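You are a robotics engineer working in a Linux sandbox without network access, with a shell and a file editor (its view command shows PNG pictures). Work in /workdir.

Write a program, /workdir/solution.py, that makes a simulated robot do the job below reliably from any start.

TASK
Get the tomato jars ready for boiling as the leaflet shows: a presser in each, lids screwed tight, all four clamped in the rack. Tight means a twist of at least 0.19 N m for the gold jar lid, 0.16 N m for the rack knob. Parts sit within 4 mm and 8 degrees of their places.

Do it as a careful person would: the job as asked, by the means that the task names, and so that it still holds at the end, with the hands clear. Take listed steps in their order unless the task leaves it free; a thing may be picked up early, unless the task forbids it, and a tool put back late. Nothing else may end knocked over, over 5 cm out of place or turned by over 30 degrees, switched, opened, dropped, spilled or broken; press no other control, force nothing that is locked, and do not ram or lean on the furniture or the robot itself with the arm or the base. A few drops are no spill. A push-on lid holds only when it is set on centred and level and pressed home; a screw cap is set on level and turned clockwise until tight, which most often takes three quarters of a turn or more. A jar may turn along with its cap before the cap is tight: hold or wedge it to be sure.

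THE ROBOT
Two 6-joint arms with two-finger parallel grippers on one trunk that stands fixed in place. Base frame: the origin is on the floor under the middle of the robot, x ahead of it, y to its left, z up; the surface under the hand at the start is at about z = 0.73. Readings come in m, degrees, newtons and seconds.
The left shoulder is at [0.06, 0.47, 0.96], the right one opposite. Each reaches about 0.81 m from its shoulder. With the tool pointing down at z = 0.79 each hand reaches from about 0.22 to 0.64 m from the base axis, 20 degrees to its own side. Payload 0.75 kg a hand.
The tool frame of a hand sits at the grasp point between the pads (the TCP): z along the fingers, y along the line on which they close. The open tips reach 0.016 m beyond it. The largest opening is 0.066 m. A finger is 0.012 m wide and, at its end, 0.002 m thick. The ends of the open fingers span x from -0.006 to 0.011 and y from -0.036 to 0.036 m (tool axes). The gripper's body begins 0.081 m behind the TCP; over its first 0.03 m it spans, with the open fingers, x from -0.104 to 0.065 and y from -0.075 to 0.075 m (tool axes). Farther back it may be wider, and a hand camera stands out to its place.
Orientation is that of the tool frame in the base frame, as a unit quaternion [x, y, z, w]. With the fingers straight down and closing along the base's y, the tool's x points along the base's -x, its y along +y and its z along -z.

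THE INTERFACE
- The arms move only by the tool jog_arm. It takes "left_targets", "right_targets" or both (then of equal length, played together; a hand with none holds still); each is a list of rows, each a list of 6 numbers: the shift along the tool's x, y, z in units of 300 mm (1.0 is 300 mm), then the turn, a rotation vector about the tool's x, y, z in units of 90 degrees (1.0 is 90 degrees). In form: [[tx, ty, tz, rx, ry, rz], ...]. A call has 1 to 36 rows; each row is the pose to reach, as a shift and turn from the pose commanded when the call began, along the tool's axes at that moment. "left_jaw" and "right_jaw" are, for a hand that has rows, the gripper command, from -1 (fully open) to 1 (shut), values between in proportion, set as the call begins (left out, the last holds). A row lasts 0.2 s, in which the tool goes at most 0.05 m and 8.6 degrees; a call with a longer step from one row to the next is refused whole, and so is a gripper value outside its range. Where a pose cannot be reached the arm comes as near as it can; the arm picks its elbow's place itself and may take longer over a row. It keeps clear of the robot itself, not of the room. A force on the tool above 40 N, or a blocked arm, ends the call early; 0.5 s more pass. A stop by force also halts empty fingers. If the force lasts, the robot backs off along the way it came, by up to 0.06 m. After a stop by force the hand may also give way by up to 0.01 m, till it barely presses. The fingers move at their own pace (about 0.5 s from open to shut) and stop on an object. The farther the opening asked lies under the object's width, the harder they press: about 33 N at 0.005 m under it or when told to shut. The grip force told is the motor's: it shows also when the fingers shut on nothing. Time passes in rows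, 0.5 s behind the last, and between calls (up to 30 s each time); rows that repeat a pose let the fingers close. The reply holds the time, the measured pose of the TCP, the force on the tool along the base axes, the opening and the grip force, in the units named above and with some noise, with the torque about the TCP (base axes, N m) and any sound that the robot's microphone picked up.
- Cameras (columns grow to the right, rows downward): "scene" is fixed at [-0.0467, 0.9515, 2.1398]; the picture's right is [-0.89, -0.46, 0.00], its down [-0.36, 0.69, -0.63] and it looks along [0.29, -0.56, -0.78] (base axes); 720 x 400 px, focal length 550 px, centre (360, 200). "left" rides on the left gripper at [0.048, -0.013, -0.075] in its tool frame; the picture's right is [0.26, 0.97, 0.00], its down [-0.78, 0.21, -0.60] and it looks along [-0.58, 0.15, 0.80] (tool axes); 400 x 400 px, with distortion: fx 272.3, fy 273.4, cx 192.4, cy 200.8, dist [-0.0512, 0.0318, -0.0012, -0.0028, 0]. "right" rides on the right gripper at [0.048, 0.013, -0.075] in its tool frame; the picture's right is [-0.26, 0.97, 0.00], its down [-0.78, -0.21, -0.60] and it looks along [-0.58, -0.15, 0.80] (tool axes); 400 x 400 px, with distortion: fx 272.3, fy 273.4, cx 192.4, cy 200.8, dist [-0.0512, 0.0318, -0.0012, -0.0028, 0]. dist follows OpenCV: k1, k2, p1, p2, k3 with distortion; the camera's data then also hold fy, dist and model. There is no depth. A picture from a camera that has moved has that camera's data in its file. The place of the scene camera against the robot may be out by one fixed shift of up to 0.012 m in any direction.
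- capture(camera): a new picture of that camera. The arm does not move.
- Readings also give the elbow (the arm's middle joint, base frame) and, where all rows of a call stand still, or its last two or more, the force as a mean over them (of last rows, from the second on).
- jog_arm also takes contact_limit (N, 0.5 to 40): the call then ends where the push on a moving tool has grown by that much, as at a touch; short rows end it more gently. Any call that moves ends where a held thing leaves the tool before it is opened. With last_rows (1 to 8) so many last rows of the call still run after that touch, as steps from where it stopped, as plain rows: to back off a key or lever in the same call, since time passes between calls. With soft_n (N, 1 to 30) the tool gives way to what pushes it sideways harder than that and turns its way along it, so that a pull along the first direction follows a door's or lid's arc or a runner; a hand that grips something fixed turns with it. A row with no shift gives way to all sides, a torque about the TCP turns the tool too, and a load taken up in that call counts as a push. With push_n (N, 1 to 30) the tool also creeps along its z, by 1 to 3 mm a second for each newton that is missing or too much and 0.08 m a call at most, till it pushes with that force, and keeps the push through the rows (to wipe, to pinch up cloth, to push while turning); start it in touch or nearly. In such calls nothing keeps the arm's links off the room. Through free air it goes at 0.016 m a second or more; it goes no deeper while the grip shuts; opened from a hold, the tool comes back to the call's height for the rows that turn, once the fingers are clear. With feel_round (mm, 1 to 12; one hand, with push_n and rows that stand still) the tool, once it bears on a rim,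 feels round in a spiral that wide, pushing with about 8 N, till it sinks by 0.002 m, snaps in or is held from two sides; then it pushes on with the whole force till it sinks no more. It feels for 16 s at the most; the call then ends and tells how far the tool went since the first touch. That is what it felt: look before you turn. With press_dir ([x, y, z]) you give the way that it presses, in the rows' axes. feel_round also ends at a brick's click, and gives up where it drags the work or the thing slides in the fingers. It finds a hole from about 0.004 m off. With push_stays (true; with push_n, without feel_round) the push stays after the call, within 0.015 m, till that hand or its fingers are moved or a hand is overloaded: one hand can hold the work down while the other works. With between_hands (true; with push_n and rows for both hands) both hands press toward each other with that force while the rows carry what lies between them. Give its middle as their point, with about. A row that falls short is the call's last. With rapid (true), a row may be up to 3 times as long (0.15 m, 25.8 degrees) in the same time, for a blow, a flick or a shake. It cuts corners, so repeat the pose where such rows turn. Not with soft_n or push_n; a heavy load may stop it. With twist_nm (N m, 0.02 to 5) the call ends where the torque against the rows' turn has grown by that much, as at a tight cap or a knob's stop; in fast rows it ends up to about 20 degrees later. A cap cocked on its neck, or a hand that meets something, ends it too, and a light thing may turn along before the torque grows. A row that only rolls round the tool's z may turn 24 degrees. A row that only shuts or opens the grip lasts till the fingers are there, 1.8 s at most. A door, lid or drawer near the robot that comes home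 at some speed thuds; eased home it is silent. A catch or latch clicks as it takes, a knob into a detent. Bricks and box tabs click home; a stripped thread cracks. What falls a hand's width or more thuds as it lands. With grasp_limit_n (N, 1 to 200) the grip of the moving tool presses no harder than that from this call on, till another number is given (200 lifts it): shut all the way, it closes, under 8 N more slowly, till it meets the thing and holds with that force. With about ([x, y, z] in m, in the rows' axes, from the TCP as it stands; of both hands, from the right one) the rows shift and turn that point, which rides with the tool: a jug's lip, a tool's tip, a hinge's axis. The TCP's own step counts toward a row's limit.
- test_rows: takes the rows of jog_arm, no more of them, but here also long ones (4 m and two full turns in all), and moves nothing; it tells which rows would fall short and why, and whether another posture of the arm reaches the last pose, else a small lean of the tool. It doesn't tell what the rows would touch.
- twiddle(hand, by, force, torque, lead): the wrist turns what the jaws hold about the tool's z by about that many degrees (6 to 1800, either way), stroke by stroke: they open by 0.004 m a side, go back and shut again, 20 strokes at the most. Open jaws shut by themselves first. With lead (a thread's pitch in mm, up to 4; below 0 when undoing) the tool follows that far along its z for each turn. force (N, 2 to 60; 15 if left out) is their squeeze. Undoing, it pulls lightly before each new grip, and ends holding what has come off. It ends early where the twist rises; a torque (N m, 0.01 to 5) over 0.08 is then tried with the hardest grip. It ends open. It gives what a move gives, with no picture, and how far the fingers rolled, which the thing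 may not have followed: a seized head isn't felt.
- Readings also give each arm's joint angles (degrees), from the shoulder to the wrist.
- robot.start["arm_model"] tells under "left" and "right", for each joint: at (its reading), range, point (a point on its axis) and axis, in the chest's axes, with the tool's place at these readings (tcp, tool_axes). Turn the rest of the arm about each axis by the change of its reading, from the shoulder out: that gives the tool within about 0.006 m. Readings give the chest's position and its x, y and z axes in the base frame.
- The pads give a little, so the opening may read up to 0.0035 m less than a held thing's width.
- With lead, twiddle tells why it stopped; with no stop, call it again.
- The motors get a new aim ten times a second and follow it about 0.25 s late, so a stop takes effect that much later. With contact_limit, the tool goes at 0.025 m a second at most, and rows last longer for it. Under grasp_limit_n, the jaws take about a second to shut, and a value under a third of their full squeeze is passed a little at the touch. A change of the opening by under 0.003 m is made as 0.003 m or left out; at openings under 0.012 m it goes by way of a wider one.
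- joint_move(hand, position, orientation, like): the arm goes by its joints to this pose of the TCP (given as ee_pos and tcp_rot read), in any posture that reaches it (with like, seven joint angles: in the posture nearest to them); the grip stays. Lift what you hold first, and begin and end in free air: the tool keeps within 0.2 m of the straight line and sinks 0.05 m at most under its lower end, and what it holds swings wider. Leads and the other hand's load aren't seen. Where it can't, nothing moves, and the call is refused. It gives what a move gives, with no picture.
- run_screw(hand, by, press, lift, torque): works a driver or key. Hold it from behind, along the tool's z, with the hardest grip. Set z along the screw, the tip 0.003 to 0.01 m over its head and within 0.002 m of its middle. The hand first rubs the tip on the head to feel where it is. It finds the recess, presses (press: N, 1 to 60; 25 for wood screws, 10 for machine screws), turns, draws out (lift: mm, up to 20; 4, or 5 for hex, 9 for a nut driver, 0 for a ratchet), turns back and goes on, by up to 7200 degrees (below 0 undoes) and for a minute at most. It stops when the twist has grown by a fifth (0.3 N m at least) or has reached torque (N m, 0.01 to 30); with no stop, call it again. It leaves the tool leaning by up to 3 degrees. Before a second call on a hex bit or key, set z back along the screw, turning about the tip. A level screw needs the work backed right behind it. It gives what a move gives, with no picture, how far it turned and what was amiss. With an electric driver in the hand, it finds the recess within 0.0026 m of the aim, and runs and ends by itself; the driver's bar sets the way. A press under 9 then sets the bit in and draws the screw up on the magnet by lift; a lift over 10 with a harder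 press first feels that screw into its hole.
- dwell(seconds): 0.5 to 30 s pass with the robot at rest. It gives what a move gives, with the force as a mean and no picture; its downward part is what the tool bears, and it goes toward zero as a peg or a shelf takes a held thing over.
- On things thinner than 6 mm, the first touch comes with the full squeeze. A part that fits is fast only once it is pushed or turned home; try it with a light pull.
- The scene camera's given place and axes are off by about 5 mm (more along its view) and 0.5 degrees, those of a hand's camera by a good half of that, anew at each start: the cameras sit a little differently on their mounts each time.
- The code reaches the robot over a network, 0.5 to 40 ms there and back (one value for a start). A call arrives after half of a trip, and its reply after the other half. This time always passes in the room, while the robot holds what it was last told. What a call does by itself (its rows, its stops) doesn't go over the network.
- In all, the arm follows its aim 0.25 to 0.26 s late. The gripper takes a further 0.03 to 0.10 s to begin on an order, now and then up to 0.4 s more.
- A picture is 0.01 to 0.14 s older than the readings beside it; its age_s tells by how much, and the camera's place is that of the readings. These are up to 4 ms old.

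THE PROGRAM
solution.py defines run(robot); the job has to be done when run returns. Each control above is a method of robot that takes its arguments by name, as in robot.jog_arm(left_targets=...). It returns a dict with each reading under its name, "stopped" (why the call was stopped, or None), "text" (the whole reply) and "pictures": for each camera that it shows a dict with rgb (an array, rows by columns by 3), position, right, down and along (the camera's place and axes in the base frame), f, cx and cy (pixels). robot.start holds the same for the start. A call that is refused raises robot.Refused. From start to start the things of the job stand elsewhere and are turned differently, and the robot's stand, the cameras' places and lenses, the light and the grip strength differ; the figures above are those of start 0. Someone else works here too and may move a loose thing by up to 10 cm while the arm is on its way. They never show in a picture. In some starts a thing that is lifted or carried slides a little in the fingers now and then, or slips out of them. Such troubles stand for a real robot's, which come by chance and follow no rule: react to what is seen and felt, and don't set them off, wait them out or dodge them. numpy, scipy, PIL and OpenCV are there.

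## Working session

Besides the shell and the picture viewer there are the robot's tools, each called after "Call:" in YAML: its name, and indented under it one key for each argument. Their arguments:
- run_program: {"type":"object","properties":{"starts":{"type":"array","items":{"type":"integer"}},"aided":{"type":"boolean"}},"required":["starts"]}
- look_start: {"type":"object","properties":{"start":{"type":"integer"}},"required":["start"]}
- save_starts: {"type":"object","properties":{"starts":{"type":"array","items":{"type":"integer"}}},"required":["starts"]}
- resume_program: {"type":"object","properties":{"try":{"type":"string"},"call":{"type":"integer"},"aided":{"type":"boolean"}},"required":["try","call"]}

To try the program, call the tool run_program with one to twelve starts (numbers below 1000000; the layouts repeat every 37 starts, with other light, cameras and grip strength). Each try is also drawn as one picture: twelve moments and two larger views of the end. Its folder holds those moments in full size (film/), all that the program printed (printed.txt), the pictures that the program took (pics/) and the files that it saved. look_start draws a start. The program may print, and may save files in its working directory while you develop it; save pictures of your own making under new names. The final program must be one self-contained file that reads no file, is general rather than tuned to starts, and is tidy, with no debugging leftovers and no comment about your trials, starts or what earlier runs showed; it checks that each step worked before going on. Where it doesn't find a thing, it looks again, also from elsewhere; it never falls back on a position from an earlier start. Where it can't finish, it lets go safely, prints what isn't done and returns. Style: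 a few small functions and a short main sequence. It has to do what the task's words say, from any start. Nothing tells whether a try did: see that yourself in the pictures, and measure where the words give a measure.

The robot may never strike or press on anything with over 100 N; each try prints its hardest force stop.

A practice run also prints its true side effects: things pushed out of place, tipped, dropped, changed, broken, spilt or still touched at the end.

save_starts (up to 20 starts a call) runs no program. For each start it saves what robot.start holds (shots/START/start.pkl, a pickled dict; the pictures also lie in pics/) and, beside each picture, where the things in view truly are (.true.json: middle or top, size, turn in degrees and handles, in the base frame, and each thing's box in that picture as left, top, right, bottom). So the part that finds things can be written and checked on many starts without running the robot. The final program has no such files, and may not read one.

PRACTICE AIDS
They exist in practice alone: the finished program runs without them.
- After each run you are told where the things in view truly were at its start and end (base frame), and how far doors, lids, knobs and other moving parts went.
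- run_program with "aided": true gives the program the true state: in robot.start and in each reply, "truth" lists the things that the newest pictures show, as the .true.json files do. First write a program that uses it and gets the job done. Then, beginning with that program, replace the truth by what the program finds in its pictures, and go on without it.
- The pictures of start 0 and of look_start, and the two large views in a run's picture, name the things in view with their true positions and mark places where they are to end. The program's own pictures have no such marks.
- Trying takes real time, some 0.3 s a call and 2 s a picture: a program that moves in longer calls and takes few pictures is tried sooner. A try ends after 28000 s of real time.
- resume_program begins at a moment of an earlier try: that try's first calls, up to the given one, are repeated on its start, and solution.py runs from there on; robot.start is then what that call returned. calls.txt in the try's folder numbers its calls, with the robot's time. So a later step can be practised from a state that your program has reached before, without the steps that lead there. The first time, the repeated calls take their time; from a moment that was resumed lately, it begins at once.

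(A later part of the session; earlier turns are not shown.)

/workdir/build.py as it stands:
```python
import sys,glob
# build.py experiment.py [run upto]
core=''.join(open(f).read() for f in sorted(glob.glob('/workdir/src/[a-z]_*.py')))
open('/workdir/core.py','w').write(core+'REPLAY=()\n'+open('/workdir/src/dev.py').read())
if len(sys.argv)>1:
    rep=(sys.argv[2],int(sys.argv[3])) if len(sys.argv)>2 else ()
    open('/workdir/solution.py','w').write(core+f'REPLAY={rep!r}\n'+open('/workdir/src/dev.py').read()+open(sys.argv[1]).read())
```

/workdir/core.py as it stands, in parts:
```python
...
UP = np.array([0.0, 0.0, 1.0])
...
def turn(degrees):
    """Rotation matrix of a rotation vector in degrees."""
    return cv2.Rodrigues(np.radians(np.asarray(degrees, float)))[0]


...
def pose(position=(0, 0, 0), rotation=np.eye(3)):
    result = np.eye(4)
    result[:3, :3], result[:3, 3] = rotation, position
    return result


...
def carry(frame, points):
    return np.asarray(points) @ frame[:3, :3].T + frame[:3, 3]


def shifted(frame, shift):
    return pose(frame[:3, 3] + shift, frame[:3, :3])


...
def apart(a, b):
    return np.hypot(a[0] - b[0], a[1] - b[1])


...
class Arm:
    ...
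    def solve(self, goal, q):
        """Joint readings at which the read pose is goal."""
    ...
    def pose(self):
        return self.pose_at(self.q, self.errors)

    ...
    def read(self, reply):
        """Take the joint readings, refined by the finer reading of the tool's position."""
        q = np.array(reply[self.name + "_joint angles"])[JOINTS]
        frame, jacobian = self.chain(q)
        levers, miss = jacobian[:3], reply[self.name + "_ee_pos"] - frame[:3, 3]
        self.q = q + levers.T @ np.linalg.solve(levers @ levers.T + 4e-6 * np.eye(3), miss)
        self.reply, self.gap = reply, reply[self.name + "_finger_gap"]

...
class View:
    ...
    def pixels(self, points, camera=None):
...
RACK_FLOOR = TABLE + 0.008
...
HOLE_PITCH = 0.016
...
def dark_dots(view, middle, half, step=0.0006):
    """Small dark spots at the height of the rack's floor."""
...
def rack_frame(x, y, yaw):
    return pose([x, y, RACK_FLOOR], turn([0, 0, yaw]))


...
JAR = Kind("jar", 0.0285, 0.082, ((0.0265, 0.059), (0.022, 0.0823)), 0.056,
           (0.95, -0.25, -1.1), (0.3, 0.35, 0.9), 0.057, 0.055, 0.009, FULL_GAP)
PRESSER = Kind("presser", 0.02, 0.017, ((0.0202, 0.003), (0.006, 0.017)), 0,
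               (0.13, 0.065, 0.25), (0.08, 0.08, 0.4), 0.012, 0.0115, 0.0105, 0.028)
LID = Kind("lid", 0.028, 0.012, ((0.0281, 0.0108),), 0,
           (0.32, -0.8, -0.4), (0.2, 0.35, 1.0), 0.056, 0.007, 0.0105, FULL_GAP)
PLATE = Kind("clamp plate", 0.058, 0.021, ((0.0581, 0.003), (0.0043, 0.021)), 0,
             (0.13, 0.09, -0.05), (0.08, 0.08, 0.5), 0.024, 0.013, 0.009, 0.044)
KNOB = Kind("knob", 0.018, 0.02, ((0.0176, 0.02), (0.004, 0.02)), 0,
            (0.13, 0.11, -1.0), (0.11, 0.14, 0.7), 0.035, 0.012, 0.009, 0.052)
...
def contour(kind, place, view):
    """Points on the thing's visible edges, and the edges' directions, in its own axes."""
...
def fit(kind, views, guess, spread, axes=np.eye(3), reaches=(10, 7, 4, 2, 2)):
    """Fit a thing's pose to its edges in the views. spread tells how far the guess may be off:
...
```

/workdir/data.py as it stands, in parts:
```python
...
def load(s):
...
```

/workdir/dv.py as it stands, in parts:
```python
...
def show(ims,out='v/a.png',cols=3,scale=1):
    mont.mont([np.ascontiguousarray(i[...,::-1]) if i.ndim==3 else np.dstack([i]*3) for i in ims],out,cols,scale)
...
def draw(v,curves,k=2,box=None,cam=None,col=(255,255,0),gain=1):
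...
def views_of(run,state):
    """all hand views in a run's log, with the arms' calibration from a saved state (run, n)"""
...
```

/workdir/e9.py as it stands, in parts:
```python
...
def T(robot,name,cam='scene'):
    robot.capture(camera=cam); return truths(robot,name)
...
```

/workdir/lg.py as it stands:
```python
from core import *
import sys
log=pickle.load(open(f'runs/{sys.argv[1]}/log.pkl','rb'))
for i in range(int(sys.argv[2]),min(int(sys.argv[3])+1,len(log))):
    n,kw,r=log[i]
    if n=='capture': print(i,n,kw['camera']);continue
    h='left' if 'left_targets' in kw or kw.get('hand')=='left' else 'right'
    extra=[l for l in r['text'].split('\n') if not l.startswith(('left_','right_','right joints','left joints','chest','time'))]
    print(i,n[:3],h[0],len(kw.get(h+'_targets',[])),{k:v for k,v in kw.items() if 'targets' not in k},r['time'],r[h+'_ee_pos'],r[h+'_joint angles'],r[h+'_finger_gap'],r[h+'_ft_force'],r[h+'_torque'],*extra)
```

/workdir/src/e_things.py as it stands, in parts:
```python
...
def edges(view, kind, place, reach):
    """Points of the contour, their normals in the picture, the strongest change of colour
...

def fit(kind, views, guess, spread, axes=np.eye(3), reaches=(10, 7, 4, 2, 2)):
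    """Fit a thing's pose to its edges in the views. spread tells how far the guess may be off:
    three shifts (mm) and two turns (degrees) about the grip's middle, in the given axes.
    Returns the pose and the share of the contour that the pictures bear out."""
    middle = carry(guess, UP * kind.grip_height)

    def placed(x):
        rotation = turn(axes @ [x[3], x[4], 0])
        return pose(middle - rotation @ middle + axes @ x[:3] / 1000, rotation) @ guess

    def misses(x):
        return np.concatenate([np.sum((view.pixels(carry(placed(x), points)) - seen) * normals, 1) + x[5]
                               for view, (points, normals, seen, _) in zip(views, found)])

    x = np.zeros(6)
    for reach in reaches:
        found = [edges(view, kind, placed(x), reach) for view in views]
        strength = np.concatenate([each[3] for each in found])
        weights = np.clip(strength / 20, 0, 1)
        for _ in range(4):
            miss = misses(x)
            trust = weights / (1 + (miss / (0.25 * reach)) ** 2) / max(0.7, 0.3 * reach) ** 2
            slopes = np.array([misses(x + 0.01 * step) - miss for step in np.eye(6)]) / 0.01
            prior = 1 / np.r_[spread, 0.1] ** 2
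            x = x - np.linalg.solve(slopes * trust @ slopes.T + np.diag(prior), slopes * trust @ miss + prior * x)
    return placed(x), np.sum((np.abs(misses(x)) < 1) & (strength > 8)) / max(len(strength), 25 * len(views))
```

```bash
cd /workdir && python lg.py 019_start0 74 100 | cut -c1-200 | grep -v capture; python lg.py 022_start0 1 400 | grep -v capture | tail -16 | cut -c1-200
```

```text
74 jog r 6 {} 634.4 [0.3292, 0.0341, 0.8283] [60.3, 54.9, 0.0, 45.9, 4.5, 80.1, 159.7] 0.054 [-8.4, -13.5, -1.8] [0.19, -0.04, -0.01]
75 jog r 6 {} 636.1 [0.3299, 0.035, 0.8283] [60.3, 54.9, 0.0, 45.9, 4.5, 79.7, 159.7] 0.054 [7.3, 11.5, 2.6] [-0.2, 0.16, 0.06]
76 jog r 6 {} 637.9 [0.3301, 0.0343, 0.8284] [60.3, 54.9, 0.0, 45.9, 4.3, 79.9, 159.7] 0.054 [1.7, 2.4, -0.8] [-0.06, 0.12, 0.1]
77 jog r 3 {'right_jaw': -1.0} 639.2 [0.3296, 0.0337, 0.8285] [60.4, 54.9, 0.0, 45.9, 4.3, 80.2, 159.7] 0.066 [-5.3, -12.2, -1.3] [0.13, -0.05, 0.04]
78 jog r 6 {} 641.0 [0.329, 0.0321, 0.8475] [60.3, 53.6, 0.0, 44.7, 4.3, 82.9, 160.4] 0.066 [0.8, -1.8, -6.3] [0.17, -0.04, 0.16]
79 jog r 4 {} 642.3 [0.3296, 0.0345, 0.8561] [60.3, 53.6, 0.0, 43.1, 4.4, 84.1, 160.1] 0.066 [4.6, 5.6, -3.0] [-0.1, 0.14, -0.09]
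80 jog r 4 {} 643.7 [0.3293, 0.0328, 0.8477] [60.3, 53.6, 0.0, 44.7, 4.3, 82.7, 159.5] 0.066 [11.2, 19.2, -1.7] [-0.17, -0.01, -0.08]
81 jog r 4 {} 645.0 [0.3297, 0.0343, 0.8562] [60.4, 53.5, 0.0, 43.2, 4.3, 84.1, 159.5] 0.066 [-3.5, -7.4, -4.6] [0.16, -0.02, -0.01]
82 jog r 4 {} 646.4 [0.3298, 0.0349, 0.8534] [60.4, 53.6, 0.0, 43.6, 4.3, 83.5, 159.5] 0.066 [2.3, 3.1, 3.9] [-0.13, 0.02, 0.09]
83 jog r 3 {'right_jaw': -0.33333333333333326} 647.7 [0.3297, 0.0348, 0.8532] [60.4, 53.6, 0.0, 43.6, 4.3, 83.5, 159.5] 0.0438 [2.4, 2.6, 4.5] [-0.11, -0.04, 0.1]
84 jog r 36 {} 655.5 [0.3291, 0.0334, 0.8488] [60.4, 53.7, 0.0, 44.3, 4.2, 83.1, -99.5] 0.0438 [0.3, 0.4, 0.9] [0.11, -0.08, -0.15]
85 jog r 8 {} 657.7 [0.3292, 0.0332, 0.8478] [60.4, 53.7, 0.0, 44.5, 4.2, 82.8, -149.6] 0.0438 [8.3, 12.0, 0.2] [-0.07, 0.08, -0.1]
86 jog r 3 {} 658.8 [0.3281, 0.0331, 0.844] [60.3, 53.5, 0.0, 45.7, 4.8, 81.7, -150.1] 0.0438 [11.9, 21.5, -2.4] [-0.16, 0.04, -0.1]
87 jog r 4 {} 660.2 [0.3292, 0.0318, 0.8448] [60.3, 53.3, 0.0, 45.9, 4.3, 81.7, -150.1] 0.0438 [-1.2, -0.8, -5.6] [0.14, 0.03, -0.06]
88 jog r 4 {} 661.5 [0.3304, 0.0334, 0.8445] [60.3, 53.3, 0.0, 46.0, 4.2, 81.1, -150.1] 0.0438 [4.7, 6.8, -2.2] [0.15, 0.01, -0.07]
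89 jog r 4 {} 662.9 [0.3301, 0.0335, 0.8442] [60.3, 53.3, 0.0, 46.0, 4.2, 81.1, -150.1] 0.0438 [13.0, 20.0, -1.0] [-0.09, 0.12, -0.03]
90 jog r 3 {} 664.0 [0.329, 0.0334, 0.847] [60.3, 53.3, 0.0, 45.5, 4.4, 81.8, -150.1] 0.0438 [3.7, 7.9, -2.8] [-0.12, 0.02, -0.08]
92 jog r 7 {} 666.0 [0.3293, 0.0352, 0.8419] [60.3, 53.3, 0.0, 46.5, 4.6, 80.2, -150.2] 0.0438 [0.4, 3.2, 4.5] [-0.17, -0.01, -0.12]
93 jog r 6 {} 667.7 [0.3295, 0.0341, 0.8399] [60.3, 53.4, 0.0, 46.5, 4.5, 80.1, -150.3] 0.0438 [2.8, 7.5, 32.1] [-0.47, -0.39, -0.04]
94 jog r 35 {'twist_nm': 0.25} 680.5 [0.3335, 0.0337, 0.8393] [60.0, 53.5, 0.0, 46.5, 4.5, 79.8, -11.3] 0.0438 [-1.0, -3.4, 28.5] [-0.14, -0.45, 0.45]
96 jog r 4 {} 681.8 [0.3335, 0.0337, 0.8393] [60.0, 53.5, 0.0, 46.5, 4.5, 79.8, -11.0] 0.0438 [-1.8, -3.6, 30.1] [-0.23, -0.4, 0.34]
97 jog r 6 {} 683.6 [0.3319, 0.0312, 0.8403] [59.9, 53.5, 0.0, 46.4, 4.5, 80.8, -10.7] 0.0438 [-9.0, -16.6, -0.4] [0.07, -0.07, 0.17]
98 jog r 6 {} 685.3 [0.3314, 0.0303, 0.9068] [59.9, 52.2, 0.0, 36.1, 4.6, 93.0, -10.1] 0.0438 [-8.9, -15.9, -3.1] [0.12, -0.1, 0.07]
99 jog r 3 {'right_jaw': -1.0} 687.1 [0.3317, 0.0306, 0.9085] [59.9, 52.2, 0.0, 35.8, 4.6, 93.1, -10.1] 0.066 [-8.7, -14.5, -2.7] [0.1, -0.09, 0.14]
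100 jog r 4 {} 688.4 [0.3324, 0.0328, 0.9119] [59.9, 52.4, 0.0, 34.7, 4.7, 93.5, 0.8] 0.066 [6.4, 11.1, 3.4] [-0.1, 0.05, 0.14]
41 jog r 3 {'right_jaw': -0.4545454545454546} 1080.2 [0.2828, -0.0131, 0.8654] [62.3, 37.5, 0.0, 71.5, 4.6, 72.6, 159.3] 0.0482 [0.8, 2.3, 1.7] [0.1, -0.15, 0.03]
42 jog r 18 {} 1084.4 [0.2822, -0.0139, 0.8642] [62.3, 37.5, 0.0, 71.7, 4.6, 72.5, -164.2] 0.0482 [3.3, 3.9, 2.2] [-0.12, 0.03, -0.09]
43 jog r 3 {'right_jaw': 1.0} 1085.9 [0.2812, -0.0124, 0.8632] [62.5, 37.5, 0.0, 71.9, 4.6, 72.1, -164.5] 0.0332 [0.3, 0.3, 0.7] [0.14, -0.13, -0.03]
44 jog r 6 {} 1087.7 [0.2812, -0.0124, 0.8632] [62.5, 37.5, 0.0, 71.9, 4.6, 72.1, -164.5] 0.0332 [0.0, 1.9, 4.6] [-0.13, -0.03, 0.03]
45 jog r 5 {'twist_nm': 0.15} 1090.0 [0.2809, -0.0119, 0.8631] [62.5, 37.5, 0.0, 71.9, 4.7, 72.0, -147.2] 0.0332 [3.5, 6.5, 4.5] [-0.19, 0.07, 0.17]
47 jog r 5 {'twist_nm': 0.15} 1091.6 [0.2807, -0.0114, 0.8632] [62.5, 37.5, 0.0, 71.9, 4.7, 71.9, -129.0] 0.0332 [-3.0, -5.9, 1.8] [0.19, -0.09, 0.22]
49 jog r 5 {'twist_nm': 0.15} 1093.2 [0.2807, -0.0109, 0.8631] [62.5, 37.5, 0.0, 71.9, 4.8, 71.7, -111.2] 0.0332 [-1.6, -2.6, 1.7] [0.06, -0.02, 0.24]
51 jog r 5 {'twist_nm': 0.15} 1094.7 [0.281, -0.0102, 0.8632] [62.6, 37.6, 0.0, 71.7, 4.8, 71.8, -93.2] 0.0332 [3.7, 7.0, 3.2] [-0.08, 0.03, 0.2]
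53 jog r 5 {'twist_nm': 0.15} 1096.3 [0.2815, -0.0101, 0.8631] [62.5, 37.6, 0.0, 71.7, 4.7, 71.7, -75.1] 0.0332 [0.9, 2.6, 1.8] [0.12, 0.1, 0.17]
55 jog r 5 {'twist_nm': 0.15} 1097.9 [0.2823, -0.0101, 0.8628] [62.5, 37.7, 0.0, 71.6, 4.6, 71.7, -57.3] 0.0332 [0.0, -0.1, 1.0] [0.31, -0.07, 0.18]
57 jog r 5 {'twist_nm': 0.15} 1099.5 [0.2831, -0.011, 0.8626] [62.4, 37.7, 0.0, 71.6, 4.5, 71.7, -39.2] 0.0332 [-0.3, -2.6, 1.0] [0.34, -0.09, 0.2]
59 jog r 5 {'twist_nm': 0.15} 1101.1 [0.2839, -0.0109, 0.8625] [62.3, 37.7, 0.0, 71.6, 4.6, 71.7, -21.3] 0.0332 [4.9, 7.7, 2.9] [-0.09, -0.01, 0.17]
61 jog r 5 {'twist_nm': 0.15} 1102.7 [0.2844, -0.0112, 0.8624] [62.2, 37.7, 0.0, 71.6, 4.5, 71.7, -3.2] 0.0332 [0.9, 1.3, 2.1] [0.26, 0.23, 0.11]
63 jog r 5 {'twist_nm': 0.15} 1104.2 [0.285, -0.0116, 0.8624] [62.2, 37.7, 0.0, 71.6, 4.5, 71.7, 14.9] 0.0332 [0.6, 0.2, 0.3] [0.47, 0.11, 0.13]
65 jog r 5 {'twist_nm': 0.15} 1105.8 [0.2854, -0.012, 0.8623] [62.1, 37.7, 0.0, 71.6, 4.6, 71.8, 32.9] 0.0332 [7.1, 11.1, 3.8] [0.13, 0.17, 0.22]
67 jog r 5 {'twist_nm': 0.15} 1108.2 [0.2857, -0.0128, 0.8625] [62.1, 37.7, 0.0, 71.6, 4.5, 71.9, 50.6] 0.0332 [7.8, 10.2, 3.9] [0.25, -0.07, 0.43]
```

```bash
cd /workdir && cat > t30.py <<'EOF'
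import json,numpy as np
def lean(p,z,sh):
    d=np.hypot(p[0]-0.06,p[1]-sh)
    for l in range(0,90,2):
        if np.hypot(d-0.2*np.sin(np.radians(l)),z+0.2*np.cos(np.radians(l))-0.96)<0.58: return l
    return 99
for s in range(27):
    d=json.load(open(f'shots/{s}/pics/000_scene.true.json'));T=d if isinstance(d,list) else d['things']
    rack=[t for t in T if t['name']=='boiling rack'][0]['centre'];B=[t for t in T if 'board' in t['name']]
    L={}
    loose=[t for t in T if t['name']!='boiling rack' and 'board' not in t['name']]
    for t in loose: L.setdefault(t['name'].split()[-1],[]).append(min(lean(t['centre'],t['centre'][2]+0.03,sh) for sh in(0.47,-0.47)))
    best=None
    for x in np.arange(0.285,0.39,0.005):
        for y in np.arange(-0.12,0.12,0.005):
            ok=all(np.hypot(x-t['centre'][0],y-t['centre'][1])>0.108+t['size'][0]/2 for t in loose)
            if B:
                b=B[0]['centre']
                for by in(b[1],b[1]-0.52): ok&=np.hypot(max(0,abs(x-b[0])-0.14),max(0,abs(y-by)-0.13))>0.107
            c=np.hypot(x-0.29,y)
            if ok and(best is None or c<best[0]): best=(c,x,y)
    print(s,np.round(rack[:2],2),len(loose),'spot',None if best is None else np.round(best[1:],3),{k:max(v) for k,v in L.items()},B and np.round(B[0]['centre'][:2],2))
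EOF
python t30.py
```

```text
0 [ 0.46 -0.04] 14 spot [0.29 0.  ] {'jar': 24, 'presser': 0, 'plate': 0, 'lid': 0, 'knob': 0} [0.52 0.22]
1 [ 0.52 -0.  ] 14 spot [0.29 0.  ] {'jar': 22, 'presser': 0, 'plate': 20, 'lid': 4, 'knob': 0} [0.56 0.26]
2 [ 0.53 -0.04] 14 spot [0.29 0.  ] {'jar': 38, 'presser': 0, 'plate': 18, 'lid': 0, 'knob': 0} [0.56 0.22]
3 [0.46 0.02] 14 spot [0.29 0.  ] {'jar': 0, 'presser': 12, 'plate': 6, 'lid': 0, 'knob': 0} [0.52 0.26]
4 [ 0.45 -0.04] 13 spot [0.29 0.  ] {'jar': 10, 'presser': 0, 'plate': 0, 'lid': 0} [0.52 0.22]
5 [ 0.51 -0.09] 13 spot [0.29 0.  ] {'jar': 44, 'presser': 14, 'plate': 6, 'lid': 0, 'knob': 0} [ 0.56 -0.36]
6 [ 0.44 -0.1 ] 14 spot [ 0.285 -0.03 ] {'jar': 10, 'presser': 0, 'plate': 0, 'lid': 0, 'knob': 0} [0.52 0.17]
7 [ 0.42 -0.1 ] 14 spot [ 0.285 -0.04 ] {'jar': 24, 'presser': 0, 'plate': 0, 'lid': 0, 'knob': 0} [0.5  0.16]
8 [ 0.53 -0.04] 13 spot [0.29 0.  ] {'jar': 26, 'presser': 0, 'plate': 12, 'lid': 0, 'knob': 0} [ 0.57 -0.33]
9 [0.48 0.1 ] 13 spot [0.285 0.035] {'jar': 0, 'presser': 0, 'plate': 22, 'lid': 0, 'knob': 0} [0.52 0.36]
10 [ 0.48 -0.04] 14 spot [0.29 0.  ] {'jar': 10, 'presser': 0, 'plate': 0, 'lid': 0, 'knob': 0} [0.52 0.22]
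11 [ 0.46 -0.05] 14 spot [0.29 0.  ] {'jar': 18, 'presser': 0, 'plate': 6, 'lid': 0, 'knob': 0} [ 0.52 -0.3 ]
12 [0.48 0.  ] 14 spot [0.29 0.  ] {'jar': 18, 'presser': 0, 'plate': 6, 'lid': 0, 'knob': 0} [ 0.52 -0.26]
13 [0.48 0.  ] 14 spot [0.29 0.  ] {'jar': 14, 'presser': 8, 'plate': 6, 'lid': 0, 'knob': 0} [0.52 0.26]
14 [ 0.53 -0.04] 14 spot [0.29 0.  ] {'jar': 40, 'presser': 0, 'plate': 14, 'lid': 0, 'knob': 0} [0.56 0.22]
15 [0.49 0.  ] 14 spot [0.29 0.  ] {'jar': 12, 'presser': 0, 'plate': 0, 'lid': 0, 'knob': 0} [0.52 0.26]
16 [ 0.53 -0.1 ] 14 spot [0.29 0.  ] {'jar': 30, 'presser': 0, 'plate': 10, 'lid': 0, 'knob': 0} [ 0.56 -0.36]
17 [0.49 0.  ] 13 spot [0.29 0.  ] {'jar': 0, 'presser': 18, 'plate': 6, 'lid': 0} [ 0.52 -0.26]
18 [ 0.48 -0.1 ] 14 spot [0.29 0.  ] {'jar': 18, 'presser': 0, 'plate': 0, 'lid': 0, 'knob': 0} [ 0.52 -0.35]
19 [0.48 0.  ] 14 spot [0.29 0.  ] {'jar': 8, 'presser': 0, 'plate': 0, 'lid': 0, 'knob': 0} [ 0.52 -0.26]
20 [ 0.43 -0.09] 14 spot [ 0.285 -0.025] {'jar': 32, 'presser': 0, 'plate': 0, 'lid': 0, 'knob': 0} [0.52 0.16]
21 [0.49 0.02] 14 spot [0.29 0.  ] {'jar': 14, 'presser': 0, 'plate': 4, 'lid': 0, 'knob': 0} [ 0.52 -0.26]
22 [ 0.52 -0.1 ] 14 spot [0.29 0.  ] {'jar': 46, 'presser': 0, 'plate': 14, 'lid': 18, 'knob': 0} [0.56 0.16]
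23 [0.54 0.  ] 14 spot [0.29 0.  ] {'jar': 10, 'presser': 0, 'plate': 6, 'lid': 0, 'knob': 0} [0.52 0.26]
24 [0.47 0.01] 14 spot [0.29 0.  ] {'jar': 2, 'presser': 0, 'plate': 6, 'lid': 0, 'knob': 0} [ 0.52 -0.26]
25 [ 0.48 -0.  ] 14 spot [0.29 0.  ] {'jar': 2, 'presser': 0, 'plate': 2, 'lid': 8, 'knob': 0} [0.52 0.26]
26 [ 0.49 -0.04] 14 spot [0.29 0.  ] {'jar': 22, 'presser': 0, 'plate': 0, 'lid': 8, 'knob': 0} [ 0.52 -0.3 ]
```

```bash
cd /workdir && cat > t31.py <<'EOF'
from dv import *
st=('014_start0',244)
def holes_fit(v,rack):
    dots=dark_dots(v,rack[:3,3],0.11);dots=np.c_[dots,np.full(len(dots),RACK_FLOOR)]
    for tol in(0.004,0.002,0.001):
        loc=carry(np.linalg.inv(rack),dots)[:,:2];nodes=np.round(loc/HOLE_PITCH)
        ok=(np.linalg.norm(loc-nodes*HOLE_PITCH,axis=1)<tol)&(np.sum(nodes**2,1)<=29)
        if ok.sum()<4: return rack,0,len(dots)
        H=np.c_[nodes[ok]*HOLE_PITCH,np.zeros(ok.sum())];px=v.pixels(dots[ok])
        f=lambda x:pose(rack[:3,3]+x[:3]/1000,turn(UP*x[3])@rack[:3,:3])
        x=least_squares(lambda x:np.r_[(v.pixels(carry(f(x),H))-px).ravel()/0.4,x/[3,3,1,2]],np.zeros(4),loss='soft_l1').x;rack=f(x)
    return rack,ok.sum(),len(dots)
for run,name,kind in (('012_start0','small tomato jar',JAR),('014_start0','jar presser',PRESSER),('014_start0','gold jar lid',LID),('019_start0','gold jar lid',LID),('020_start0','clamp plate',PLATE),('021_start0','rack knob',KNOB)):
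    V=views_of(run,st)
    for n,v in V.items():
        if abs(v.gap+0.0014-kind.width)>0.0012 or (kind is LID and v.tool[2,3]<0.835) or (kind is KNOB and n>23) or (kind is JAR and v.tool[2,3]<0.835): continue
        ts=[t for t in v.truth if t['name']==name];r=[t for t in v.truth if t['name']=='boiling rack']
        t=min(ts,key=lambda t:np.linalg.norm(t['centre']-v.tool[:3,3]))
        g=pose(np.array(t['centre'])-UP*kind.height/2+[0.002,-0.001,0.002])
        p,sup=fit(kind,[v],g,[3,3,3,5,5])
        loc=np.linalg.inv(v.tool)@p
        s='%d %s z%d fit-true %s tilt %.1f/%d sup %.2f held %s'%(n,kind.name[:4],v.tool[2,3]*1000,((carry(p,UP*kind.height/2)-t['centre'])*1000).round(1),np.degrees(np.arccos(p[2,2])),t['tilt'],sup,(carry(loc,UP*kind.grip_height)*1000).round(1))
        if r and apart(r[0]['centre'],v.tool[:3,3])<0.1:
            c=np.array([*r[0]['centre'][:2],RACK_FLOOR]);rk,k,m=holes_fit(v,rack_frame(*c[:2],r[0]['yaw']))
            s+=' rack %s %d/%d'%(((rk[:3,3]-c)*1000).round(1),k,m)
        print(s)
EOF
python t31.py
```

```text
55 jar z836 fit-true [-2.1 -0.9  0.5] tilt 4.6/0 sup 0.43 held [ 0.2  0.2 12.5]
58 jar z925 fit-true [-0.8  0.2  1.2] tilt 1.3/0 sup 0.64 held [ 1.8  0.4 11.9] rack [-1.  -1.   0.2] 27/58
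60 jar z839 fit-true [-1.7  1.1  2.1] tilt 1.5/0 sup 0.55 held [ 2.   0.5 11.3] rack [-1.1 -1.   0.4] 22/46
81 jar z927 fit-true [1.8 2.  3.4] tilt 2.3/1 sup 0.58 held [ 2.1  0.1 10.4] rack [-1.1 -0.9  0.2] 20/55
88 jar z838 fit-true [2.2 1.4 2.8] tilt 2.0/1 sup 0.62 held [ 1.6  0.2 10.8] rack [-0.8 -1.   0.3] 20/59
108 jar z926 fit-true [-0.2  0.6  2.1] tilt 1.3/1 sup 0.38 held [ 3.1  0.7 12. ] rack [-1.2 -0.8 -0. ] 22/62
111 jar z838 fit-true [1.3 1.4 2.3] tilt 1.3/0 sup 0.55 held [ 3.   0.7 11.1] rack [-0.7 -0.8  0.3] 19/72
139 jar z935 fit-true [-1.3  1.1  2.4] tilt 0.5/1 sup 0.57 held [15.2  0.6 15.9] rack [0. 0. 0.] 0/30
142 jar z848 fit-true [-0.9 -0.9  0.6] tilt 0.3/0 sup 0.73 held [13.8  0.1 18.6] rack [-1.  -1.2  0.1] 10/73
13 pres z910 fit-true [-0.3 -0.5 -0.5] tilt 2.3/0 sup 0.88 held [ 3.8 -0.1 11.3]
15 pres z905 fit-true [-1.3  0.2  3.2] tilt 2.0/0 sup 0.67 held [ 4.3 -1.   7.9] rack [-0.8 -0.8  0.4] 5/18
17 pres z848 fit-true [-0.3 -0.4  0.1] tilt 1.8/0 sup 0.94 held [ 3.7 -0.1 11.1] rack [-1.1 -0.8  0.2] 8/27
37 pres z905 fit-true [-2.  -0.9  1.4] tilt 2.8/1 sup 0.70 held [ 4.4 -0.   7.2]
39 pres z902 fit-true [-1.   0.4  2.7] tilt 4.4/0 sup 0.78 held [ 4.8 -0.3  6.6] rack [-0.7 -1.1 -0.4] 12/85
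41 pres z847 fit-true [-0.3 -1.3  0.2] tilt 2.0/0 sup 0.82 held [ 4.  -0.1  9.4] rack [-0.6 -1.1 -0.5] 10/67
55 pres z913 fit-true [-2.9 -0.4  2.4] tilt 3.2/1 sup 0.73 held [ 3.9 -0.3  7.3]
57 pres z902 fit-true [-1.2 -0.2  1. ] tilt 1.4/0 sup 0.82 held [ 3.4 -0.   9.5] rack [-1.2 -1.7 -0.9] 12/72
59 pres z848 fit-true [-1.5 -0.3  0.1] tilt 1.1/0 sup 0.79 held [ 3.4 -0.1  9.5] rack [-1.  -1.3 -0.6] 9/62
79 pres z904 fit-true [-0.8 -1.6 -0.7] tilt 2.8/1 sup 0.76 held [ 1.7 -0.2 11.3]
81 pres z903 fit-true [-1.3  0.3  3.1] tilt 2.1/0 sup 0.70 held [ 3.3 -0.3  7.6] rack [-0.9 -1.2  0.1] 16/85
89 pres z846 fit-true [-1.  -0.3  2.3] tilt 3.1/0 sup 0.82 held [ 3.3 -0.3  7.6] rack [-0.8 -1.   0. ] 14/62
106 lid z907 fit-true [ 0.6 -1.5  0.3] tilt 2.7/0 sup 0.79 held [-0.5 -0.8 10.8]
108 lid z896 fit-true [0.5 0.2 0.8] tilt 0.5/0 sup 0.98 held [-1.3 -0.3 11.1] rack [-0.8 -0.5  0.2] 20/59
114 lid z841 fit-true [-0.1  0.7  1.2] tilt 2.3/0 sup 0.88 held [-0.5 -0.5  9.6] rack [-0.9 -0.  -0.4] 17/60
14 lid z900 fit-true [ 0.  -0.6  1.7] tilt 2.7/1 sup 0.83 held [ 0.7 -0.7 10.1]
16 lid z897 fit-true [0.3 1.  1.2] tilt 2.9/0 sup 0.83 held [ 0.5  0.5 10.1] rack [-0.6  0.4  0.6] 10/48
20 lid z843 fit-true [0.  1.3 1.6] tilt 0.6/0 sup 1.00 held [ 1.3 -0.   9.7] rack [-0.4  1.   0.1] 16/55
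55 lid z906 fit-true [-0.1 -1.3  0.5] tilt 2.3/0 sup 0.86 held [ 1.  -0.3  9. ]
57 lid z899 fit-true [1.  1.  0.2] tilt 0.2/0 sup 1.00 held [ 0.1 -0.2 10.5] rack [-0.1 -0.5 -0.1] 17/41
65 lid z839 fit-true [-1.   1.1  1.9] tilt 2.2/0 sup 0.88 held [ 0.9 -0.4  9.1] rack [-0.4  0.3  0.2] 13/79
113 lid z904 fit-true [ 0.6 -1.2 -0.3] tilt 2.7/1 sup 0.77 held [ 1.8 -0.8 11.1]
115 lid z900 fit-true [-0.2 -0.8  2. ] tilt 0.0/0 sup 1.00 held [ 2.5  0.  10.3] rack [0.1 0.1 0.2] 20/77
120 lid z843 fit-true [-0.1  1.   1.5] tilt 0.5/0 sup 1.00 held [ 2.4  0.1 10.5] rack [-0.2  0.5  0.1] 15/52
40 clam z929 fit-true [-0.5 -0.3 -0.4] tilt 0.5/0 sup 0.79 held [2.3 0.1 8.3]
42 clam z927 fit-true [ 0.  -0.5  0.2] tilt 0.4/0 sup 0.82 held [2.2 0.1 8.3] rack [0. 0. 0.] 0/5
47 clam z879 fit-true [ 0.4 -0.8  0.9] tilt 0.5/0 sup 0.79 held [2.4 0.  8.3] rack [0. 0. 0.] 0/14
49 clam z841 fit-true [ 0.  -0.6  0.3] tilt 0.8/0 sup 0.81 held [ 3.2 -0.5  6.1] rack [ 0.5  1.8 -0.8] 0/20
51 clam z841 fit-true [ 1.2 -0.7  0.4] tilt 1.0/0 sup 0.84 held [ 3.1 -0.6  6.1] rack [ 0.6  1.8 -0.8] 0/20
15 knob z949 fit-true [-1.6 -1.5  1.2] tilt 2.2/0 sup 0.92 held [1.1 0.  7.8]
17 knob z917 fit-true [-0.4 -0.7  1.9] tilt 2.3/0 sup 0.73 held [1.  0.  7.9] rack [-0.4  0.1 -0.2] 0/31
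21 knob z881 fit-true [1.  1.2 2.2] tilt 2.9/0 sup 0.84 held [1.5 0.1 7.2] rack [0. 0. 0.] 0/25
23 knob z875 fit-true [0.8 1.  1.8] tilt 2.6/0 sup 0.86 held [1.5 0.  7.3] rack [-0.2  1.5  0.1] 0/29
```

```bash
cd /workdir && cat > t32.py <<'EOF'
from dv import *
st=('014_start0',244);ims=[]
for run,name,kind,ns in (('012_start0','small tomato jar',JAR,(55,88,111,142)),('014_start0','jar presser',PRESSER,(15,81)),('019_start0','gold jar lid',LID,(16,)),('021_start0','rack knob',KNOB,(21,))):
    V=views_of(run,st)
    for n in ns:
        v=V[n];ts=[t for t in v.truth if t['name']==name]
        t=min(ts,key=lambda t:np.linalg.norm(t['centre']-v.tool[:3,3]))
        g=pose(np.array(t['centre'])-UP*kind.height/2+[0.002,-0.001,0.002])
        p,sup=fit(kind,[v],g,[3,3,3,5,5])
        ims.append(cv2.resize(draw(v,[carry(p,contour(kind,p,v)[0])],k=3,box=(v.tool[:3,3]+v.tool[:3,2]*0.012,110 if kind in(JAR,LID) else 75),gain=1.5),(480,480),interpolation=cv2.INTER_AREA))
show(ims,cols=4)
EOF
python t32.py
```

```text
(no output)
```

View /workdir/v/a.png

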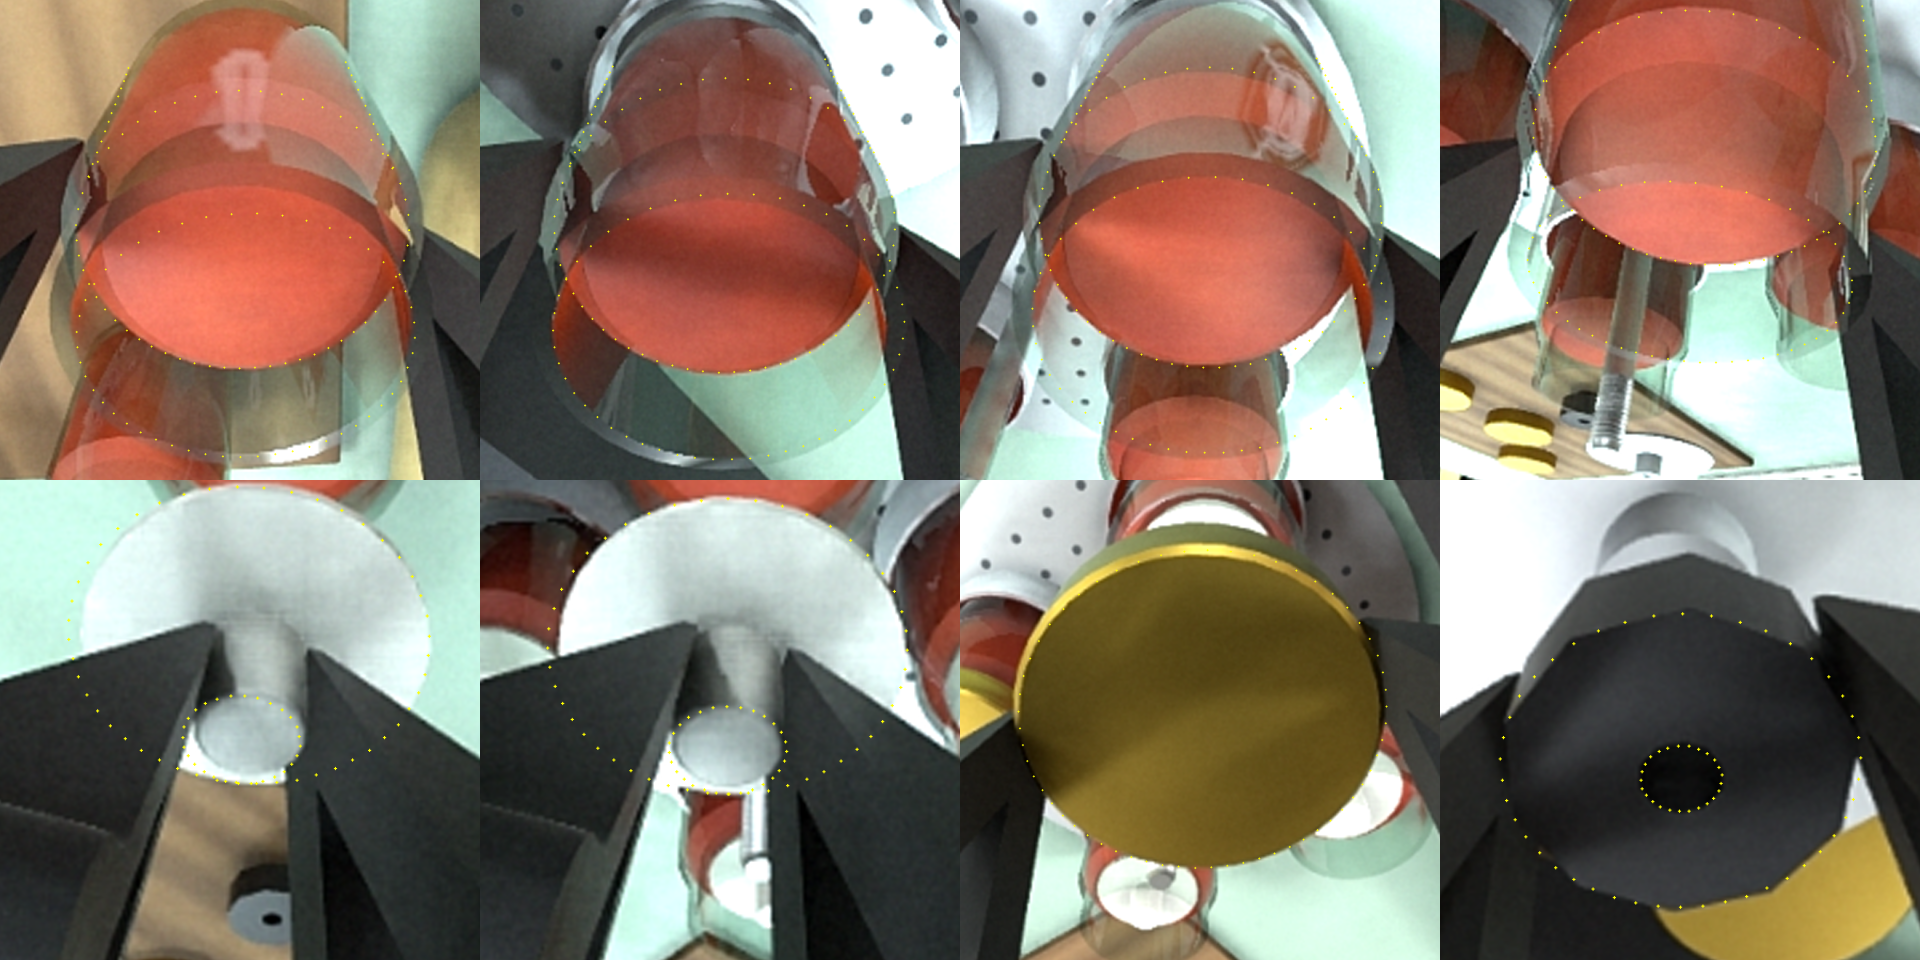

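```bash
cd /workdir && python - <<'EOF'
s=open('src/e_things.py').read()
a=s.index('def fit(')
s=s[:a]+'''def fit(kind, views, guess, spread, axes=np.eye(3), starts=1):
    """Fit a thing's pose to its edges in the views. spread tells how far the guess may be off:
    three shifts (mm) and two turns (degrees) about the grip's middle, in the given axes.
    Returns the pose and the share of the contour that the pictures bear out."""
    middle, spread = carry(guess, UP * kind.grip_height), np.r_[spread, 0.1]

    def placed(x):
        rotation = turn(axes @ [x[3], x[4], 0])
        return pose(middle - rotation @ middle + axes @ x[:3] / 1000, rotation) @ guess

    def misses(x, found):
        place = placed(x)
        return np.concatenate([np.sum((view.pixels(carry(place, points)) - seen) * normals, 1) + x[5]
                               for view, (points, normals, seen, _) in zip(views, found)])

    def settle(x, reaches):
        for reach in reaches:
            found = [edges(view, kind, placed(x), reach) for view in views]
            strength, miss = np.concatenate([each[3] for each in found]), misses(x, found)
            slopes = np.array([misses(x + 0.01 * step, found) - miss for step in np.eye(6)]) / 0.01
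            for _ in range(4):
                trust = np.clip(strength / 15, 0, 1) / (1 + (miss / (0.25 * reach)) ** 2) / max(0.7, 0.3 * reach) ** 2
                step = -np.linalg.solve(slopes * trust @ slopes.T + np.diag(spread ** -2),
                                        slopes * trust @ miss + x / spread ** 2)
                x, miss = x + step, miss + step @ slopes
        borne = np.clip(strength / 6 - 0.4, 0, 1) * np.exp(-0.5 * miss ** 2)
        return x, borne.sum() / max(len(borne), 30 * len(views))

    tries = [settle(np.zeros(6), (4, 2, 2, 2))] + [
        settle(x * spread * (n > 0), (10, 7, 4, 2, 2))
        for n, x in enumerate(np.random.default_rng(0).normal(size=(starts, 6)))]
    x, support = max(tries, key=lambda each: each[1] - 0.005 * np.sum((each[0] / spread) ** 2))
    return placed(x), support
'''
open('src/e_things.py','w').write(s)
EOF
python build.py; cat > t33.py <<'EOF'
from dv import *
import sys
st=('014_start0',244)
def inhand():
  for run,name,kind in (('012_start0','small tomato jar',JAR),('014_start0','jar presser',PRESSER),('014_start0','gold jar lid',LID),('019_start0','gold jar lid',LID),('020_start0','clamp plate',PLATE),('021_start0','rack knob',KNOB)):
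    V=views_of(run,st)
    for n,v in V.items():
        if abs(v.gap+0.0014-kind.width)>0.0012 or (kind is LID and v.tool[2,3]<0.835) or (kind is KNOB and n>23) or (kind is JAR and v.tool[2,3]<0.825) or (kind is PLATE and n>47): continue
        t=min([t for t in v.truth if t['name']==name],key=lambda t:np.linalg.norm(t['centre']-v.tool[:3,3]))
        g=pose(np.array(t['centre'])-UP*kind.height/2);loc=np.linalg.inv(v.tool)@g
        g=shifted(g,-v.tool[:3,1]*carry(loc,UP*kind.grip_height)[1])
        yield n,kind,v,t,g
if __name__=='__main__':
  acc={};t0=time.time()
  for n,kind,v,t,g in inhand():
    g=shifted(g,v.tool[:3,:3]@[0.002,0,-0.002]);g[:3,:3]=turn(v.tool[:3,1]*3)
    p,sup=fit(kind,[v],g,[3,0.5,3,1.5,6],v.tool[:3,:3],starts=24)
    loc=np.linalg.inv(v.tool)@p
    acc.setdefault(kind.name,[]).append('%d %s %s %.2f'%(n,(carry(loc,UP*kind.grip_height)*1000).round(1),np.degrees((v.tool[:3,:3].T@(p[:3,2]-UP))[:2]).round(1),sup))
  for k,a in acc.items():
    print(k)
    for i in range(0,len(a),3): print('   ',' | '.join(a[i:i+3]))
  print(time.time()-t0)
EOF
python t33.py
```

```text
jar
    55 [ 0.6  0.1 13.1] [-0.8 -0.1] 0.85 | 58 [ 0.6  0.  13.2] [-0.3 -0. ] 0.82 | 60 [ 0.6  0.1 13.3] [-0.7 -0.2] 0.80
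    78 [-1.2  0.2 13.7] [-1.2  0.2] 0.77 | 81 [-1.2  0.2 13.7] [-1.4  0.1] 0.76 | 88 [-1.   0.1 13.5] [-1.   0.3] 0.72
    105 [ 1.2  0.1 13.9] [-1.4 -0.2] 0.80 | 108 [ 1.1  0.1 14. ] [-0.9 -0.3] 0.78 | 111 [ 1.2  0.1 13.9] [-0.5  0. ] 0.81
    136 [13.7  0.1 19. ] [-2.3  0.5] 0.72 | 139 [15.1  0.6 16.2] [-0.  -0.7] 0.68 | 142 [14.   0.1 18.3] [-0.2 -0.1] 0.76
presser
    13 [ 3.9  0.  11. ] [ 1.3 -0.3] 0.85 | 15 [ 4.  -0.1 10.5] [ 0.9 -0.2] 0.74 | 17 [ 3.9 -0.1 10.6] [ 1.3 -0.3] 0.91
    37 [4.2 0.1 9.2] [2.6 0. ] 0.85 | 39 [5.  0.1 6.5] [-1.3 -0.7] 0.74 | 41 [ 4.  -0.1  9.5] [-1.9 -0.1] 0.79
    55 [ 3.3 -0.   9.7] [2.2 0.5] 0.81 | 57 [ 3.3 -0.   9.7] [1.1 0.5] 0.80 | 59 [ 3.4 -0.1  9.4] [ 0.9 -0. ] 0.83
    79 [ 1.7 -0.  11.3] [-1.7 -0.7] 0.82 | 81 [ 3.5 -0.   7.4] [-1.   0.1] 0.74 | 89 [3.8 0.2 6.9] [-1.7 -1.7] 0.75
lid
    106 [0.2 0.  9.7] [0.2 0. ] 0.97 | 108 [ 0.2 -0.   9.8] [0.2 0. ] 0.97 | 114 [0.3 0.  9.7] [ 0.3 -0.3] 0.97
    14 [1.3 0.  9.8] [ 0.4 -0.5] 0.97 | 16 [ 1.4 -0.   9.7] [-0.5 -0. ] 0.96 | 20 [ 1.3 -0.   9.7] [ 0.5 -0.3] 0.98
    55 [1.8 0.1 9. ] [-0.  -0.1] 0.98 | 57 [1.7 0.  9.2] [0.3 0.3] 0.98 | 65 [1.7 0.2 8.9] [-0.1 -0.1] 0.97
    113 [ 2.4  0.  10.6] [ 0.3 -0.6] 0.99 | 115 [ 2.5  0.  10.3] [-0.  0.] 0.99 | 120 [ 2.4  0.1 10.5] [ 0.5 -0.1] 0.98
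clamp plate
    40 [2.3 0.1 8.3] [0.5 0.1] 0.85 | 42 [ 2.3 -0.1  8.3] [0.5 0. ] 0.86 | 47 [ 2.4 -0.1  8.3] [ 0.5 -0. ] 0.85
knob
    15 [1.6 0.1 7.2] [-2.9 -0.1] 0.84 | 17 [1.4 0.1 7.5] [-2.5  0.6] 0.77 | 21 [1.7 0.1 7. ] [-3.3  0.3] 0.83
    23 [1.7 0.1 7.1] [-2.8  0.5] 0.83
5.8404083251953125
```

```bash
cd /workdir && cat > t34.py <<'EOF'
from t33 import *
ims=[]
for n,kind,v,t,g in inhand():
    if (kind is PRESSER and n in(17,39,41,79,81,89)) or (kind is KNOB and n in(15,21)):
        p,sup=fit(kind,[v],g,[3,0.5,3,1.5,6],v.tool[:3,:3],starts=24)
        pts=edges(v,kind,p,2)[0]
        ims.append(draw(v,[carry(p,pts)],k=4,box=(v.tool[:3,3]+v.tool[:3,2]*0.012,62),gain=1.2 if kind is PRESSER else 2.5,col=(255,0,255)))
show(ims,cols=4)
EOF
python t34.py
```

```text
(no output)
```

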